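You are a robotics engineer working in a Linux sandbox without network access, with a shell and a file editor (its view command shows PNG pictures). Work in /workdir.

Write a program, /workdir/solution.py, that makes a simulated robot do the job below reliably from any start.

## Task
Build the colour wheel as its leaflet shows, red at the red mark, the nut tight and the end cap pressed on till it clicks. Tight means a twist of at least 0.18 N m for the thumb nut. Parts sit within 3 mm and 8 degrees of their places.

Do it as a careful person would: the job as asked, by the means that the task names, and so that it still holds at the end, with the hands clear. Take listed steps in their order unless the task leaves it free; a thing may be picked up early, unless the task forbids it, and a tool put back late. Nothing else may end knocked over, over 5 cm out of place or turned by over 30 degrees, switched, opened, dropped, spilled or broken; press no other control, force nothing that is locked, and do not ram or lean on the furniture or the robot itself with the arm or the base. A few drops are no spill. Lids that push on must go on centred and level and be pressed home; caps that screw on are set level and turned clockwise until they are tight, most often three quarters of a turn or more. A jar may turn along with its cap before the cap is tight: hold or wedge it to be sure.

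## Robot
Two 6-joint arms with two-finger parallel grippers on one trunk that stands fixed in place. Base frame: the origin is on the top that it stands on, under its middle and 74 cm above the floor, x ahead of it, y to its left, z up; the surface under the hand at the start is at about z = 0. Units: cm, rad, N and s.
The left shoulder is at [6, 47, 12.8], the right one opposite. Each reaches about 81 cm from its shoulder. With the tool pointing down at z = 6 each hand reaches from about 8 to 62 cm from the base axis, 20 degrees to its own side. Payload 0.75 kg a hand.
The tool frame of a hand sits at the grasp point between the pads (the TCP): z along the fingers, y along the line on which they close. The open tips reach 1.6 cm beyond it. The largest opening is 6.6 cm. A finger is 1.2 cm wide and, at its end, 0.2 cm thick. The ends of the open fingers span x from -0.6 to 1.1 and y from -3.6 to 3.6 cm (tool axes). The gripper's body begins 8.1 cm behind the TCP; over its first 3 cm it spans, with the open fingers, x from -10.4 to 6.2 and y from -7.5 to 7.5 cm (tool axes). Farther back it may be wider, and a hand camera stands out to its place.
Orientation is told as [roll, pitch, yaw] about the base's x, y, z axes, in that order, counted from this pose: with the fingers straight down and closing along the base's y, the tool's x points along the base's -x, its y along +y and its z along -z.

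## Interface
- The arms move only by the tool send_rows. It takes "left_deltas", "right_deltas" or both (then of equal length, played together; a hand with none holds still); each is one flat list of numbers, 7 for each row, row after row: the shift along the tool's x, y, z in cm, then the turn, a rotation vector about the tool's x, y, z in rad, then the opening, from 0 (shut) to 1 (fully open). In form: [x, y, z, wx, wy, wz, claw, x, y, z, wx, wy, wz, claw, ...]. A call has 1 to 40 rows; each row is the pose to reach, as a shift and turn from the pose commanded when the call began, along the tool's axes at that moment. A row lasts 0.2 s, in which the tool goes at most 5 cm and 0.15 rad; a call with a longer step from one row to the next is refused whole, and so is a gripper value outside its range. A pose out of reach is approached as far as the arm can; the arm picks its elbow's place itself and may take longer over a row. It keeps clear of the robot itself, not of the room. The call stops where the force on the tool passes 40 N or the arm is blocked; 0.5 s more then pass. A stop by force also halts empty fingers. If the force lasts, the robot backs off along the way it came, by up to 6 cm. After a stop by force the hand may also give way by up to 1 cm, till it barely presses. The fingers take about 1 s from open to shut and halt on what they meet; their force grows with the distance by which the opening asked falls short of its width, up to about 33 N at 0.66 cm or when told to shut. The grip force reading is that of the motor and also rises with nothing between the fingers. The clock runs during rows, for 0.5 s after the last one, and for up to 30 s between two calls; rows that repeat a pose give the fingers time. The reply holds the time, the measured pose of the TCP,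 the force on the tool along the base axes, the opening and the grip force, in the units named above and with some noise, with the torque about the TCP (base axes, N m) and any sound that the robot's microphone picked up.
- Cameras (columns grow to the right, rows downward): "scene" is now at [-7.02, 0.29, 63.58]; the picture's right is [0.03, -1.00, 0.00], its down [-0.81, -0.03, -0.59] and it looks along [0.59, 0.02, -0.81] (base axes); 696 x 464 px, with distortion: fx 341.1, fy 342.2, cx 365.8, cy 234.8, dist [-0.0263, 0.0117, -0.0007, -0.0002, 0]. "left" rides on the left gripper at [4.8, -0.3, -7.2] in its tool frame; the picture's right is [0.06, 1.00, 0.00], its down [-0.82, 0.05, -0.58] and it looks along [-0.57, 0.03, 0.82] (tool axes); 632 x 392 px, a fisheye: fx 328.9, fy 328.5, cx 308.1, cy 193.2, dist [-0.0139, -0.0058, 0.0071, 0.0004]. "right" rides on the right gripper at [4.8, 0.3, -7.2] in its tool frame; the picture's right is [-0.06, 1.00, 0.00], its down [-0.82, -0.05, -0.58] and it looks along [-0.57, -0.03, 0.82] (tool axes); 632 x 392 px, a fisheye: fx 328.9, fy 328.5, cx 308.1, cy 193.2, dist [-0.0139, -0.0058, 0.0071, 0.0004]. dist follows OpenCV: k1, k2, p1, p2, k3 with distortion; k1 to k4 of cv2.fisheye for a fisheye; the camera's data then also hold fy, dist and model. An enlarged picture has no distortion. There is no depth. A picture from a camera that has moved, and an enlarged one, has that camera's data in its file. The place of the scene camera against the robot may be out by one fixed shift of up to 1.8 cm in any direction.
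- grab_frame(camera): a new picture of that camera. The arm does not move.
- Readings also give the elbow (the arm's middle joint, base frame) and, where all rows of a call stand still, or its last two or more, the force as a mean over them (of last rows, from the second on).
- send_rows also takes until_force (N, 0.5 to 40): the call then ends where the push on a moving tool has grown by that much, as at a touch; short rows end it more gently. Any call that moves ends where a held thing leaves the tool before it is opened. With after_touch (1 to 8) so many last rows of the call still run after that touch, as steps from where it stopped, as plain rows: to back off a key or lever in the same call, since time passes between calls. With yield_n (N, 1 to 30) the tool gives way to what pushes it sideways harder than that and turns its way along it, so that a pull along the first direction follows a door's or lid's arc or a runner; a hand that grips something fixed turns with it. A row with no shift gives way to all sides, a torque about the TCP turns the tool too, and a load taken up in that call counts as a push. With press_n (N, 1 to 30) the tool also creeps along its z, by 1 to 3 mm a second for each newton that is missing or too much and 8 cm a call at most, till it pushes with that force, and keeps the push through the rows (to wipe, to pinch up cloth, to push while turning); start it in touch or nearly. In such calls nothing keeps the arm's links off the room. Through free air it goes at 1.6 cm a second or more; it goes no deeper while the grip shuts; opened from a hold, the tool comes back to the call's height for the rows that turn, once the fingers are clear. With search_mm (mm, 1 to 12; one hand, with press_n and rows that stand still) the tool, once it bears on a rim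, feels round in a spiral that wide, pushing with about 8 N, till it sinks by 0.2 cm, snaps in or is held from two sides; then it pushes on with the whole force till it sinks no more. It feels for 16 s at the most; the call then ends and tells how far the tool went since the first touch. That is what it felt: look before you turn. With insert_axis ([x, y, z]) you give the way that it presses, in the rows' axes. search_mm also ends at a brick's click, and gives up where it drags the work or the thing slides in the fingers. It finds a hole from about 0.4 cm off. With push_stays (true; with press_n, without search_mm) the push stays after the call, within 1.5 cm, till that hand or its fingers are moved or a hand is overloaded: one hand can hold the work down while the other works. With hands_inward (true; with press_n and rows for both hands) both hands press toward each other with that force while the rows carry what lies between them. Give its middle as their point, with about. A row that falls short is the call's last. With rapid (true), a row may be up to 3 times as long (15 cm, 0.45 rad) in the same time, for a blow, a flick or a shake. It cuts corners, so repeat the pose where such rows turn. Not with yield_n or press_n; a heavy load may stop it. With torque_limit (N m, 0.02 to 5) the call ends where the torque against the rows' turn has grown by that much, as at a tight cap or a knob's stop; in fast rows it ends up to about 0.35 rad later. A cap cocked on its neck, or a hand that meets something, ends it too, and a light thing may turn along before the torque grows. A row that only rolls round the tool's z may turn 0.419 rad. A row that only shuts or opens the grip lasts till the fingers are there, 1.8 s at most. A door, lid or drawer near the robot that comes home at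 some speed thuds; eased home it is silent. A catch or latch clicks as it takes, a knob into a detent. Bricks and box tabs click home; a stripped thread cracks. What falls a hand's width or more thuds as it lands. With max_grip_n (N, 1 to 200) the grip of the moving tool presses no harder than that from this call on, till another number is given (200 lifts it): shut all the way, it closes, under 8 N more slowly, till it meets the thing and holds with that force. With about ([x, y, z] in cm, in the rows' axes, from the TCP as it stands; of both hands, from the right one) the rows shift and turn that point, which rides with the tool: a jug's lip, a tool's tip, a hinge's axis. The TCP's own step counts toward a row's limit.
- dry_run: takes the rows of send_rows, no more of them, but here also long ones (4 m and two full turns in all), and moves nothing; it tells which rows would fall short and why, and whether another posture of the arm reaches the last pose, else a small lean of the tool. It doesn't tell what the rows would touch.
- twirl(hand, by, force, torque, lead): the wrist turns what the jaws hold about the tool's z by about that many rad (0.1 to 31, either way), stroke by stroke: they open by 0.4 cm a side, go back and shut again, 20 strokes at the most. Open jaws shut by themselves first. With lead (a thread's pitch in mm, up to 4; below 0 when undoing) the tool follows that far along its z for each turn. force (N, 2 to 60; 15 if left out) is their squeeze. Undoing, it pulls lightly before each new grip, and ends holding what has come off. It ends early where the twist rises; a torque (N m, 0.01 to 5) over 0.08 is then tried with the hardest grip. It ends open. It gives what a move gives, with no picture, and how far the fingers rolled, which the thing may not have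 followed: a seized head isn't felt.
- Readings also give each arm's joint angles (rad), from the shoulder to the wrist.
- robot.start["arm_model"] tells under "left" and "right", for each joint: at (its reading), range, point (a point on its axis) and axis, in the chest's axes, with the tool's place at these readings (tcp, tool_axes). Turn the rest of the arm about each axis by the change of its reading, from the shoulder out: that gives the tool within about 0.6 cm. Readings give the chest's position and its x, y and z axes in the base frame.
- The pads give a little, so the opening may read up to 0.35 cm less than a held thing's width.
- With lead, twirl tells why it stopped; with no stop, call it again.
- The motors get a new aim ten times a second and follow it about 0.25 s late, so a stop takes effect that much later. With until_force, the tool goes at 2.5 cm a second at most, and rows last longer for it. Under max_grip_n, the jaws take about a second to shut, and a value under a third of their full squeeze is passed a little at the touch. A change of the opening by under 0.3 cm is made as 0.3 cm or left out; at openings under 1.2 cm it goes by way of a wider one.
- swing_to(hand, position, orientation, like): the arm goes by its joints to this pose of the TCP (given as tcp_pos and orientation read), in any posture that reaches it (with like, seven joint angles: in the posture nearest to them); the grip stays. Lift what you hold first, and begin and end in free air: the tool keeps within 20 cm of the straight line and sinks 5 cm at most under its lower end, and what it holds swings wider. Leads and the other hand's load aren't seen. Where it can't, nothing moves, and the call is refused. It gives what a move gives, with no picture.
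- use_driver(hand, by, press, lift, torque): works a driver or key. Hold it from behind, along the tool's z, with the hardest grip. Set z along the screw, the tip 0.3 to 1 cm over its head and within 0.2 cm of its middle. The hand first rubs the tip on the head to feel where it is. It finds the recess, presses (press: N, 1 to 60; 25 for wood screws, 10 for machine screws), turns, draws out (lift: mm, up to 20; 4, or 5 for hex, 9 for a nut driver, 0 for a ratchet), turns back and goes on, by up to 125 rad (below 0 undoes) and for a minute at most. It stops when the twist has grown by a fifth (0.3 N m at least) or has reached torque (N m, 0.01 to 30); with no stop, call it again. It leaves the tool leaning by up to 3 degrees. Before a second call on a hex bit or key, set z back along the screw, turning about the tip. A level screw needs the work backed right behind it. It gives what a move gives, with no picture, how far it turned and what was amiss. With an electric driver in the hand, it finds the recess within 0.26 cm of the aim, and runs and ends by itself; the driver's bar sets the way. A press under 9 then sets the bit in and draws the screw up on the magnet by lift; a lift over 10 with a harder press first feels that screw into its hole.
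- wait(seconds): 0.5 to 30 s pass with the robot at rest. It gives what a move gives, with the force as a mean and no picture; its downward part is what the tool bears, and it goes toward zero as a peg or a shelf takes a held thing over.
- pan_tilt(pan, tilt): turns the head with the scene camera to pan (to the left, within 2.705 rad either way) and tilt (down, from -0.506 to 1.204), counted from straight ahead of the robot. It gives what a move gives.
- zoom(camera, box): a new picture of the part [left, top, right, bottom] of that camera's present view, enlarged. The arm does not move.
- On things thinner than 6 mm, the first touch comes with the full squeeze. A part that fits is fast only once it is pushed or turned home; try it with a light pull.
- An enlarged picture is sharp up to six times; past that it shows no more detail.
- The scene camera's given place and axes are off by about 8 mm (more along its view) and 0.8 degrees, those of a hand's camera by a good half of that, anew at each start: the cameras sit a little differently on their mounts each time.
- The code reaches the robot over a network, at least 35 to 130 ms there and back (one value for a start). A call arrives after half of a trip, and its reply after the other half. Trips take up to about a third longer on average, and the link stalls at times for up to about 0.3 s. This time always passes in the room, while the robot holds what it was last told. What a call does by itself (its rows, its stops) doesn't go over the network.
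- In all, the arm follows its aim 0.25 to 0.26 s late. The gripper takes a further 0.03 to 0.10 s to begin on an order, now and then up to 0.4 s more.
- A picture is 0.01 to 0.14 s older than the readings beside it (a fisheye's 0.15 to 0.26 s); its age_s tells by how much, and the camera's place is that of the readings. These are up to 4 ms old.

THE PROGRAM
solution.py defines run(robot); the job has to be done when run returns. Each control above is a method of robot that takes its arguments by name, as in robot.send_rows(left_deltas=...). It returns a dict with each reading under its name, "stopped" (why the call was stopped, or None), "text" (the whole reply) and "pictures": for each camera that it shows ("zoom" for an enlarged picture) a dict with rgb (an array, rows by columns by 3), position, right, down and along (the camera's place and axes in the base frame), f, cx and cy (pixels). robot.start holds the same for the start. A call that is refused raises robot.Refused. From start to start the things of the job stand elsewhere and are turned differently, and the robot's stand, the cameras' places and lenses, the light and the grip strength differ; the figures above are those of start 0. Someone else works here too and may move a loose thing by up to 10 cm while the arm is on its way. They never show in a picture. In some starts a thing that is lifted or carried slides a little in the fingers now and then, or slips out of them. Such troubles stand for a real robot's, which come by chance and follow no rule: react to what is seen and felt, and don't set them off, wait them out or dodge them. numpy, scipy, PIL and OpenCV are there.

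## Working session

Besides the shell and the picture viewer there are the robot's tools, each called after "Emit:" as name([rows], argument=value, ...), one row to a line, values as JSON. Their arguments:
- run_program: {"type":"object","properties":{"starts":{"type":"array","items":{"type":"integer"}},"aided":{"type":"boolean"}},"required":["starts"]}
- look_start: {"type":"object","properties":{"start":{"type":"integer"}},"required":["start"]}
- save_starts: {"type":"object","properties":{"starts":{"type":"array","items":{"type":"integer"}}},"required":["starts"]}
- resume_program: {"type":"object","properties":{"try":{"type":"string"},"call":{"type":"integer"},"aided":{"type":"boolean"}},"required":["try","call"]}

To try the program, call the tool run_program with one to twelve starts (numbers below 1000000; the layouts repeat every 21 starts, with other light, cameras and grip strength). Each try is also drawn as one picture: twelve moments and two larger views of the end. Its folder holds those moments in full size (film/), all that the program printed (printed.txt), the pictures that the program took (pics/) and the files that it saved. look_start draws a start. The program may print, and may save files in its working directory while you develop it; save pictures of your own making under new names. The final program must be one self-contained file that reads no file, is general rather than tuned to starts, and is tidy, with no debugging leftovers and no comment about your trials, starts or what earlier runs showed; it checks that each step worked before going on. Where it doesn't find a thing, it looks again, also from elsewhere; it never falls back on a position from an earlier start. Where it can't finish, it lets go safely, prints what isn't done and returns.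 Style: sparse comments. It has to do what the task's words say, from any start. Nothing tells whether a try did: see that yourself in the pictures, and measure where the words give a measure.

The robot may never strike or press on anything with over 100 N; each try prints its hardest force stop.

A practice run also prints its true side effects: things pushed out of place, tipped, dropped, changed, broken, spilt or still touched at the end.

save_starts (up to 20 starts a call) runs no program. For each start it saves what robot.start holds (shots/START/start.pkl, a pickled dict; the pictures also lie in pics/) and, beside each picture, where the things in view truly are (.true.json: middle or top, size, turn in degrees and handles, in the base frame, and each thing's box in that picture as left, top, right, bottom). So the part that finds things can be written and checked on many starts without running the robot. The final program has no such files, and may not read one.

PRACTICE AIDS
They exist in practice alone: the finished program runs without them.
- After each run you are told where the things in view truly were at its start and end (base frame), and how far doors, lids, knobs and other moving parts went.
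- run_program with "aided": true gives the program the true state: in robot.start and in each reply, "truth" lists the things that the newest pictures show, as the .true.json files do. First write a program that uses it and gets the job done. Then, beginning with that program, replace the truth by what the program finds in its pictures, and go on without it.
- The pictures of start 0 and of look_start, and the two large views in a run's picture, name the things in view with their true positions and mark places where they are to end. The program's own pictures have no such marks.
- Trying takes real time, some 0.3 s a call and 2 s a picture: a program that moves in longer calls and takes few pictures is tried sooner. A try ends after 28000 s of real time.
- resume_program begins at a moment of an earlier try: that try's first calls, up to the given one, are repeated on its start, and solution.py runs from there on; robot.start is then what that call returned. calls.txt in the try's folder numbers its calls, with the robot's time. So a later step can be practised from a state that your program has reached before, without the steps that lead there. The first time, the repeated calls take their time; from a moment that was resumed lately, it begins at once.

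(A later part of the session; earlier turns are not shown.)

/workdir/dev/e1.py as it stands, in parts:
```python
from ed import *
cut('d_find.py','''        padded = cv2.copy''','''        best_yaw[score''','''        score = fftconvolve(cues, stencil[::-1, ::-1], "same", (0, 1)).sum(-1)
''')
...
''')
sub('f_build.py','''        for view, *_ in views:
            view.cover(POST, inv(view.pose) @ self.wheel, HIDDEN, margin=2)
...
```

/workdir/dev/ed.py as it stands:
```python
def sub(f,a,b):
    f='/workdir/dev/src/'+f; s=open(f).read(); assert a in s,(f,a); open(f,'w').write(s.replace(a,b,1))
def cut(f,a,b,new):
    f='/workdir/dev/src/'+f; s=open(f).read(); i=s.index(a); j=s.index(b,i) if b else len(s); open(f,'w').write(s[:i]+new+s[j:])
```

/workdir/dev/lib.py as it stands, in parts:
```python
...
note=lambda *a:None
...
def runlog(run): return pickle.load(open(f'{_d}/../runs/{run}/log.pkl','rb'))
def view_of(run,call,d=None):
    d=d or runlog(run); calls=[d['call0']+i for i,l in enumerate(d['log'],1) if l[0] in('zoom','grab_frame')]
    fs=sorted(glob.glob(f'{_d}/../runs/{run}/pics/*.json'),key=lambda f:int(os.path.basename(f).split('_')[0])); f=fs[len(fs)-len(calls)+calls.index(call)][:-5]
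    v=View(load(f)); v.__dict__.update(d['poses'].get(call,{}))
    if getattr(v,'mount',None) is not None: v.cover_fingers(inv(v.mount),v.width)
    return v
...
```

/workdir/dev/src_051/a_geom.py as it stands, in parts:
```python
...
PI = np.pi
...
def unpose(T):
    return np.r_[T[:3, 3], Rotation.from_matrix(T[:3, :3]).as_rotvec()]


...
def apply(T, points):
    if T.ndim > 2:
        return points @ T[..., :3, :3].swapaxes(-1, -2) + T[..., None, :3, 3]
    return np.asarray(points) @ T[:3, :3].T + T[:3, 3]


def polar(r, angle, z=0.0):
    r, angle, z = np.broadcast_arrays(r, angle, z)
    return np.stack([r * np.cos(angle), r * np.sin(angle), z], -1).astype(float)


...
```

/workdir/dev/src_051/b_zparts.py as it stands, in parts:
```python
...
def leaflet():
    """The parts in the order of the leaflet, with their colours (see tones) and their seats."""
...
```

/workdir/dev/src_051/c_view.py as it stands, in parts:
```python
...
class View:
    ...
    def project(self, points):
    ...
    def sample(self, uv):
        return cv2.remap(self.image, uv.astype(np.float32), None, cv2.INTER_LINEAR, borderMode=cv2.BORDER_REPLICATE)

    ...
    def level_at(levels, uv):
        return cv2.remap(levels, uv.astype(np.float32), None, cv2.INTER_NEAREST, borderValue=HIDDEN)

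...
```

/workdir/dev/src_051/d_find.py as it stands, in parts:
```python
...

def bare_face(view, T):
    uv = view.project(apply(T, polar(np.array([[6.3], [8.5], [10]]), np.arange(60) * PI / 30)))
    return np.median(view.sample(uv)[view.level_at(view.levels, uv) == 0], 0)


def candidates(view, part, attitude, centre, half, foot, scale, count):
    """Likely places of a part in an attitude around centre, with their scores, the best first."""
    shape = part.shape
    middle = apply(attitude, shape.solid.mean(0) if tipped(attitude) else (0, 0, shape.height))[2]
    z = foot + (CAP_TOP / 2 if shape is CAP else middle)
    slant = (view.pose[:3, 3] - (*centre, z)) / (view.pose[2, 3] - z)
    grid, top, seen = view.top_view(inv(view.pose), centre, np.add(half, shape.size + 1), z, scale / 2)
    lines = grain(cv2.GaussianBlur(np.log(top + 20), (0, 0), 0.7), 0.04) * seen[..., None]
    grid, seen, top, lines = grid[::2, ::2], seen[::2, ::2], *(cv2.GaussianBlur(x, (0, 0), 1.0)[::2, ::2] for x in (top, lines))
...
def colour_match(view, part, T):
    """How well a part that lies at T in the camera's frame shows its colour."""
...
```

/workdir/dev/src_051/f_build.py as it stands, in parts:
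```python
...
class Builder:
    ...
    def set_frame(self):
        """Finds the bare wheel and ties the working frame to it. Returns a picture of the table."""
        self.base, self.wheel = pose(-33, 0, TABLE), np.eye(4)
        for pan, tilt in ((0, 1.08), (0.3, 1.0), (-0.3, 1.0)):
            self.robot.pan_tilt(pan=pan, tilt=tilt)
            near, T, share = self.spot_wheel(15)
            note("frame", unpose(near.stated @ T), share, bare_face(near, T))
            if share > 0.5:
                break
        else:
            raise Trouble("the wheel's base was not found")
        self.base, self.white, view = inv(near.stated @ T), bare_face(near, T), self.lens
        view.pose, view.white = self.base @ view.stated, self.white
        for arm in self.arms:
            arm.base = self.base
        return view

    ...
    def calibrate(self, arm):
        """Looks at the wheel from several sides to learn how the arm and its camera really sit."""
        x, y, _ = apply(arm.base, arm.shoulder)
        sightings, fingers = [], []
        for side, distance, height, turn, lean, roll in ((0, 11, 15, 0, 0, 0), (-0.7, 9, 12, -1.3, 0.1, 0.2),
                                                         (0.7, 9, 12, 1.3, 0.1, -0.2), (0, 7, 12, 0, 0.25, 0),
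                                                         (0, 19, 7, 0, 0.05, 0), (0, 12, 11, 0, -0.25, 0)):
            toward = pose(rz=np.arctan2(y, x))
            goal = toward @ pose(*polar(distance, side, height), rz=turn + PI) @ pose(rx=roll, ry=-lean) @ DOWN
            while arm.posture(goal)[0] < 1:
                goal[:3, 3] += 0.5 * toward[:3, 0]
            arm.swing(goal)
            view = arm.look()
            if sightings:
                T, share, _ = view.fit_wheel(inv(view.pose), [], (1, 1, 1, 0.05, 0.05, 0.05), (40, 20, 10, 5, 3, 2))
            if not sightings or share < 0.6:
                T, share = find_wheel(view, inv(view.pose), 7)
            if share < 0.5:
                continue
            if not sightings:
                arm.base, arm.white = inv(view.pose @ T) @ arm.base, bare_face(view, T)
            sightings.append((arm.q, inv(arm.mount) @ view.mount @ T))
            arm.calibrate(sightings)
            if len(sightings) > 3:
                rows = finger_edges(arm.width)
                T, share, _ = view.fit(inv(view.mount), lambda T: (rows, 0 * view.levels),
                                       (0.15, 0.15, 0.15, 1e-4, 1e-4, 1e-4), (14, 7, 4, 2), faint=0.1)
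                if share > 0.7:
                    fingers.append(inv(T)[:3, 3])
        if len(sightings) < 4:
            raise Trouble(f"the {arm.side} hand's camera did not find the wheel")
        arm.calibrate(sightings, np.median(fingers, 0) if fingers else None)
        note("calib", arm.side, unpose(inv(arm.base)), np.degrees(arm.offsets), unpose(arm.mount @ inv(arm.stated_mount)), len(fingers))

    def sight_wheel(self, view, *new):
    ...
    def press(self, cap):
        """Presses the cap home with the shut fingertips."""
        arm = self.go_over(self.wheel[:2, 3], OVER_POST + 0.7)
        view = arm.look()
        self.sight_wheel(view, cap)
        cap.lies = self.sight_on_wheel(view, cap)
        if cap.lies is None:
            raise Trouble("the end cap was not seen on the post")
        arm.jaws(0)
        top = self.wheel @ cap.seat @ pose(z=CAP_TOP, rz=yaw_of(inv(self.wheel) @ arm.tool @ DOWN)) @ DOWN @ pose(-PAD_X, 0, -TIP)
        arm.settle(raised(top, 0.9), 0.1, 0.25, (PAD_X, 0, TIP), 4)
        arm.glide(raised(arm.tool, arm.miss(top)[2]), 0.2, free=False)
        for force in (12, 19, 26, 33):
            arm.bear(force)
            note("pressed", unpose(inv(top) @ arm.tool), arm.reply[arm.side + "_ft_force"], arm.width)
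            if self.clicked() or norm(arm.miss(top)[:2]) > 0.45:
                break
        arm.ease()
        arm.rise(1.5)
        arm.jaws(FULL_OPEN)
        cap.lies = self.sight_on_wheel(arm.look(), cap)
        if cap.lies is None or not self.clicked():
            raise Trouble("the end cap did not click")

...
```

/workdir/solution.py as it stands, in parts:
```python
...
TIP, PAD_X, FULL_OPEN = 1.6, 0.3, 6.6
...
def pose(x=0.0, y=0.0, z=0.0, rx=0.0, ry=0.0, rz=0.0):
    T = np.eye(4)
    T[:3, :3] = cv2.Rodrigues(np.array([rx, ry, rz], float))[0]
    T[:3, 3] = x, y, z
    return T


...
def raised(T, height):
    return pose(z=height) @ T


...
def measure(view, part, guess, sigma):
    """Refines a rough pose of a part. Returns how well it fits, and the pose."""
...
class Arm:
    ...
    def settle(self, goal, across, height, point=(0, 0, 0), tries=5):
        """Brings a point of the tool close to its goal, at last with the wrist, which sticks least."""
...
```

```bash
cd /workdir/dev; export OMP_NUM_THREADS=1 OPENBLAS_NUM_THREADS=1
cat > wh.py <<'E'
from lib import *
np.set_printoptions(suppress=True,precision=2,linewidth=200)
def samples(view,T):
    uv = view.project(apply(T, polar(np.array([[6.3], [8.5], [10]]), np.arange(60) * PI / 30)))
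    return view.sample(uv)[view.level_at(view.levels, uv) == 0]
hue=lambda c:np.log((c[...,[0,2]]+8)/(c[...,1:2]+8))
def new(s,q=50):
    clear=s[s.max(1)<250]
    return np.median(clear[clear[:,2]>=np.percentile(clear[:,2],q)],0)
E={}
for run in ('051_start211','051_start296','051_start226','051_start233','051_start201','051_start248','051_start268','051_start288','051_start227','051_start297'):
    L=runlog(run); fits={}
    for c,name,r,a,_ in L['views']:
        if name=='fit_wheel' and 4<c<31 and r[1]>fits.get(c,(0,0.5))[1]: fits[c]=r
    cs=sorted(fits)
    for kind,arm in (('zoom',[5]),('hand',[c for c in cs if 6<c<19]),('hand',[c for c in cs if c>=19])):
        V=[view_of(run,c,L) for c in arm]; A=np.vstack([samples(v,fits[c][0]) for v,c in zip(V,arm)]); m=np.median(A,0)
        if m.max()>235:
            print(run,kind,m,hue(m),hue(new(A)),hue(new(A,75))); continue
        orig=[v.image for v in V]
        for over in (0.8,1.0,1.1,1.25):
            for v,o in zip(V,orig): v.image=np.minimum(o*255*over/m.max(),255).astype(np.float32)
            B=np.vstack([samples(v,fits[c][0]) for v,c in zip(V,arm)])
            E.setdefault((kind,over),[]).append([norm(hue(x)-hue(m)) for x in (np.median(B,0),new(B),new(B,75))])
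for k,e in E.items(): print(k,np.mean(e,0),np.max(e,0))
E
python wh.py
```

```text
051_start211 zoom [240.   219.48 190.58] [ 0.09 -0.14] [ 0.08 -0.13] [ 0.08 -0.13]
051_start211 hand [254.79 254.55 248.89] [ 0.   -0.02] [ 0.09 -0.16] [ 0.09 -0.16]
051_start211 hand [254.56 252.34 223.29] [ 0.01 -0.12] [ 0.07 -0.14] [ 0.06 -0.14]
051_start296 zoom [250.98 244.47 224.01] [ 0.03 -0.08] [ 0.02 -0.09] [ 0.02 -0.08]
051_start296 hand [251.81 240.75 226.52] [ 0.04 -0.06] [ 0.05 -0.06] [ 0.05 -0.06]
051_start226 hand [250.29 238.12 214.65] [ 0.05 -0.1 ] [ 0.04 -0.1 ] [ 0.04 -0.09]
051_start268 hand [237.18 219.11 191.56] [ 0.08 -0.13] [ 0.07 -0.13] [ 0.07 -0.13]
('hand', 0.8) [0.   0.01 0.01] [0.   0.01 0.01]
('hand', 1.0) [0.   0.01 0.01] [0.01 0.01 0.02]
('hand', 1.1) [0.08 0.01 0.01] [0.09 0.04 0.04]
('hand', 1.25) [0.13 0.03 0.03] [0.21 0.04 0.07]
('zoom', 0.8) [0.   0.01 0.  ] [0.   0.01 0.01]
('zoom', 1.0) [0.   0.01 0.01] [0.01 0.01 0.01]
('zoom', 1.1) [0.08 0.22 0.1 ] [0.09 0.49 0.14]
('zoom', 1.25) [0.13 0.1  0.1 ] [0.19 0.14 0.14]
```

```bash
cd /workdir/dev; export OMP_NUM_THREADS=1 OPENBLAS_NUM_THREADS=1
cat > /tmp/e.py <<'E'
from ed import *
cut('d_find.py','def bare_face(view, T):','def candidates(','''def bare_face(sightings):
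    """The colour of the wheel's face in some (view, pose). Its hue is taken where it is not overexposed."""
    spots = polar(np.array([[6.3], [8.5], [10]]), np.arange(60) * PI / 30)
    spots = [(view, view.project(apply(T, spots))) for view, T in sightings]
    rgb = np.vstack([view.sample(uv)[view.level_at(view.levels, uv) == 0] for view, uv in spots])
    clear = rgb[rgb.max(1) <= max(250, np.percentile(rgb.max(1), 5))]
    hue = np.median(clear[clear[:, 2] >= np.percentile(clear[:, 2], 70)], 0)
    return hue * np.median(rgb, 0).mean() / hue.mean()


''')
sub('f_build.py','note("frame", unpose(near.stated @ T), share, bare_face(near, T))','note("frame", unpose(near.stated @ T), share, bare_face([(near, T)]))')
sub('f_build.py','inv(near.stated @ T), bare_face(near, T), self.lens','inv(near.stated @ T), bare_face([(near, T)]), self.lens')
sub('f_build.py','sightings, fingers = [], []','sightings, views, fingers = [], [], []')
sub('f_build.py','''                arm.base, arm.white = inv(view.pose @ T) @ arm.base, bare_face(view, T)
''','''                arm.base = inv(view.pose @ T) @ arm.base
            views.append((view, T))
''')
sub('f_build.py','''        arm.calibrate(sightings, np.median(fingers, 0) if fingers else None)
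''','''        arm.calibrate(sightings, np.median(fingers, 0) if fingers else None)
        arm.white = bare_face(views)
''')
E
PYTHONPATH=$PYTHONPATH:. python /tmp/e.py
cat > cm.py <<'E'
from lib import *
import re
np.set_printoptions(suppress=True,precision=2,linewidth=200)
for d in sorted(glob.glob('../runs/051_*'))[int(sys.argv[1])::2]:
    run=os.path.basename(d); L=runlog(run); fits={}; P=leaflet()
    for c,name,r,a,_ in L['views']:
        if name=='fit_wheel' and 6<c<31 and r[1]>fits.get(c,(0,0.5))[1]: fits[c]=r
    W={side:bare_face([(view_of(run,c,L),fits[c][0]) for c in fits if (c<19)==(side=='right')]) for side in ('right','left')}
    k=0; out=[]; on={}
    for l in open(d+'/notes.txt'):
        if 'CHECKPOINT' in l and 'ready' not in l: k=int(l.split()[-1])+1
        if ' close ' in l or ' found ' in l and int(l.split()[0][1:])>40:
            c=int(l.split()[0][1:]); entry=L['log'][c-1]
            if entry[0]!='grab_frame' or entry[1]['camera']=='scene': continue
            rs=[r for cc,name,r,a,_ in L['views'] if cc==c and name=='fit_shape']
            if not rs: continue
            T,share,_=max(rs,key=lambda r:r[1])
            if share<0.7: continue
            v=view_of(run,c,L); old=colour_match(v,P[k],T); v.white=W[entry[1]['camera']]; out.append((round(float(colour_match(v,P[k],T)),2),round(float(old),2),P[k].name.split()[0],c))
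    print(run[9:],W['right'].round(),W['left'].round(),'mean',np.mean([o[:2] for o in out],0),sorted(out)[:4],flush=True)
E
python cm.py 0 > /tmp/o0 & python cm.py 1 > /tmp/o1; wait; cat /tmp/o0 /tmp/o1
```

```text
130 [261. 248. 222.] [268. 255. 227.] mean [0.87 0.84] [(0.45, 0.42, 'thumb', 517), (0.52, 0.48, 'thumb', 519), (0.64, 0.58, 'brown', 381), (0.65, 0.65, 'black', 355)]
211 [281. 258. 219.] [267. 249. 214.] mean [0.82 0.5 ] [(0.02, 0.02, 'pointer', 613), (0.08, 0.06, 'pointer', 771), (0.19, 0.12, 'pointer', 850), (0.34, 0.1, 'pointer', 842)]
227 [191. 189. 168.] [179. 167. 151.] mean [0.93 0.92] [(0.71, 0.67, 'end', 694), (0.73, 0.68, 'end', 696), (0.77, 0.75, 'collar', 535), (0.85, 0.84, 'collar', 533)]
248 [170. 171. 164.] [168. 172. 160.] mean [0.92 0.92] [(0.68, 0.71, 'yellow', 121), (0.75, 0.75, 'yellow', 141), (0.79, 0.81, 'yellow', 119), (0.8, 0.81, 'yellow', 139)]
270 [193. 183. 157.] [214. 206. 181.] mean [0.88 0.9 ] [(0.61, 0.62, 'thumb', 514), (0.69, 0.73, 'yellow', 119), (0.7, 0.75, 'white', 309), (0.71, 0.76, 'white', 307)]
296 [252. 241. 226.] [229. 226. 210.] mean [0.92 0.87] [(0.55, 0.54, 'thumb', 586), (0.65, 0.63, 'thumb', 588), (0.75, 0.7, 'orange', 74), (0.76, 0.7, 'orange', 76)]
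201 [175. 155. 133.] [149. 133. 112.] mean [0.92 0.92] [(0.68, 0.69, 'yellow', 110), (0.73, 0.72, 'thumb', 537), (0.75, 0.76, 'yellow', 108), (0.79, 0.78, 'yellow', 131)]
226 [206. 191. 167.] [249. 238. 216.] mean [0.92 0.91] [(0.71, 0.67, 'collar', 541), (0.76, 0.72, 'collar', 539), (0.79, 0.78, 'orange', 69), (0.82, 0.78, 'collar', 519)]
233 [209. 186. 149.] [233. 186. 139.] mean [0.93 0.93] [(0.76, 0.77, 'end', 729), (0.78, 0.79, 'end', 727), (0.8, 0.8, 'thumb', 609), (0.81, 0.79, 'collar', 588)]
268 [236. 219. 192.] [218. 204. 186.] mean [0.94 0.94] [(0.66, 0.66, 'thumb', 582), (0.83, 0.83, 'yellow', 114), (0.85, 0.85, 'thumb', 584), (0.86, 0.86, 'orange', 87)]
288 [168. 158. 138.] [161. 155. 136.] mean [0.94 0.94] [(0.78, 0.8, 'end', 736), (0.79, 0.8, 'yellow', 113), (0.8, 0.8, 'yellow', 92), (0.8, 0.8, 'yellow', 94)]
297 [175. 158. 133.] [189. 183. 157.] mean [0.93 0.91] [(0.66, 0.63, 'pointer', 527), (0.71, 0.66, 'collar', 578), (0.71, 0.7, 'collar', 557), (0.78, 0.79, 'thumb', 604)]
```

```bash
cd /workdir/dev; export OMP_NUM_THREADS=1 OPENBLAS_NUM_THREADS=1
cat > /tmp/e.py <<'E'
from ed import *
sub('f_build.py','''        arm.settle(raised(top, 0.9), 0.1, 0.25, (PAD_X, 0, TIP), 4)
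''','''        for height in (0.9, 0.45):
            arm.settle(raised(top, height), 0.1, 0.25, (PAD_X, 0, TIP), 4)
''')
E
PYTHONPATH=$PYTHONPATH:. python /tmp/e.py
cat > /tmp/t.py <<'E'
from lib import *
run='051_start211'; L=runlog(run); p=leaflet()[13]; fits={}
for c,name,r,a,_ in L['views']:
    if name=='fit_wheel' and 6<c<19 and r[1]>fits.get(c,(0,0.5))[1]: fits[c]=r
W=bare_face([(view_of(run,c,L),fits[c][0]) for c in fits])
for c in (551,567,583):
    v=view_of(run,c,L); v.white=W
    print(measure(v,p,pose(14.45,-1.89,-1.87,rz=np.radians(98.8)),0.02)[0])
E
PYTHONPATH=$PYTHONPATH:. python /tmp/t.py
./build.sh; python /tmp/unused.py; cp -r src src_052; cp ../solution.py final_052.py; diff final_044.py final_052.py; awk 'length>135' ../solution.py | wc -l
```

```text
0.8664421575146013
0.8513644042193953
0.7773721709122154
unused def run
unused arg edges view
591c591,592
<     angles = np.arange(180) * PI / 90
---
>     angles, span = np.arange(180) * PI / 90, int(min(2 * view.f[0] / norm(guess[:3, 3]), 30))
>     spans, tilt = [s for s in (span, span // 2, span // 4) if s > 6] + [4, 3, 2], 0.05 if view.model == "fisheye" else 0.015
602c603
<         T, share, count = view.fit_wheel(T, fitted, (1, 1, 1, 0.05, 0.05, 0.08), (30, 15, 8, 4, 3, 2))
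---
>         T, share, count = view.fit_wheel(T, fitted, (1, 1, 1, tilt, tilt, 0.08), spans)
664,666c665,672
< def bare_face(view, T):
<     uv = view.project(apply(T, polar(np.array([[6.3], [8.5], [10]]), np.arange(60) * PI / 30)))
<     return np.median(view.sample(uv)[view.level_at(view.levels, uv) == 0], 0)
---
> def bare_face(sightings):
>     """The colour of the wheel's face in some (view, pose). Its hue is taken where it is not overexposed."""
>     spots = polar(np.array([[6.3], [8.5], [10]]), np.arange(60) * PI / 30)
>     spots = [(view, view.project(apply(T, spots))) for view, T in sightings]
>     rgb = np.vstack([view.sample(uv)[view.level_at(view.levels, uv) == 0] for view, uv in spots])
>     clear = rgb[rgb.max(1) <= max(250, np.percentile(rgb.max(1), 5))]
>     hue = np.median(clear[clear[:, 2] >= np.percentile(clear[:, 2], 70)], 0)
>     return hue * np.median(rgb, 0).mean() / hue.mean()
1131,1133c1137
<         self.lens = view
<         if self.base is not None:
<             view.pose, view.white = self.base @ view.stated, self.white
---
>         view.pose, self.lens = self.base @ view.stated, view
1143a1148,1154
>     def spot_wheel(self, reach):
>         """Seeks the wheel from the head. Returns an enlarged picture, the wheel's pose in it and how well it fits."""
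>         view = self.overview()
>         rough = view.pose @ find_wheel(view, inv(view.pose) @ self.wheel, reach, self.fitted())[0]
>         near = self.close_up(rough[:2, 3], (14, 14))
>         return near, *find_wheel(near, inv(near.pose) @ pose(*rough[:3, 3], rz=yaw_of(rough)), 2, self.fitted())
> 
1146c1157
<         self.base, self.wheel = None, np.eye(4)
---
>         self.base, self.wheel = pose(-33, 0, TABLE), np.eye(4)
1149,1150c1160
<             view = self.overview()
<             T, share = find_wheel(view, inv(view.stated) @ pose(33, 0, -TABLE), 15)
---
>             near, T, share = self.spot_wheel(15)
1155,1158c1165
<         self.base = inv(view.stated @ T)
<         near = self.close_up((0, 0), (13, 13))
<         T, _, _ = near.fit_wheel(inv(near.pose), [], (1, 1, 1, 0.05, 0.05, 0.05), (8, 4, 3, 2))
<         self.base, self.white = inv(near.stated @ T), bare_face(near, T)
---
>         self.base, self.white, view = inv(near.stated @ T), bare_face([(near, T)]), self.lens
1166,1167c1173
<         view = self.overview()
<         T, share = find_wheel(view, inv(view.pose) @ self.wheel, 13, self.fitted())
---
>         view, T, share = self.spot_wheel(13)
1198c1204
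<         sightings, fingers = [], []
---
>         sightings, views, fingers = [], [], []
1215c1221,1222
<                 arm.base, arm.white = inv(view.pose @ T) @ arm.base, bare_face(view, T)
---
>                 arm.base = inv(view.pose @ T) @ arm.base
>             views.append((view, T))
1226a1234
>         arm.white = bare_face(views)
1784c1792,1793
<         arm.settle(raised(top, 0.9), 0.1, 0.25, (PAD_X, 0, TIP), 4)
---
>         for height in (0.9, 0.45):
>             arm.settle(raised(top, height), 0.1, 0.25, (PAD_X, 0, TIP), 4)
0
```

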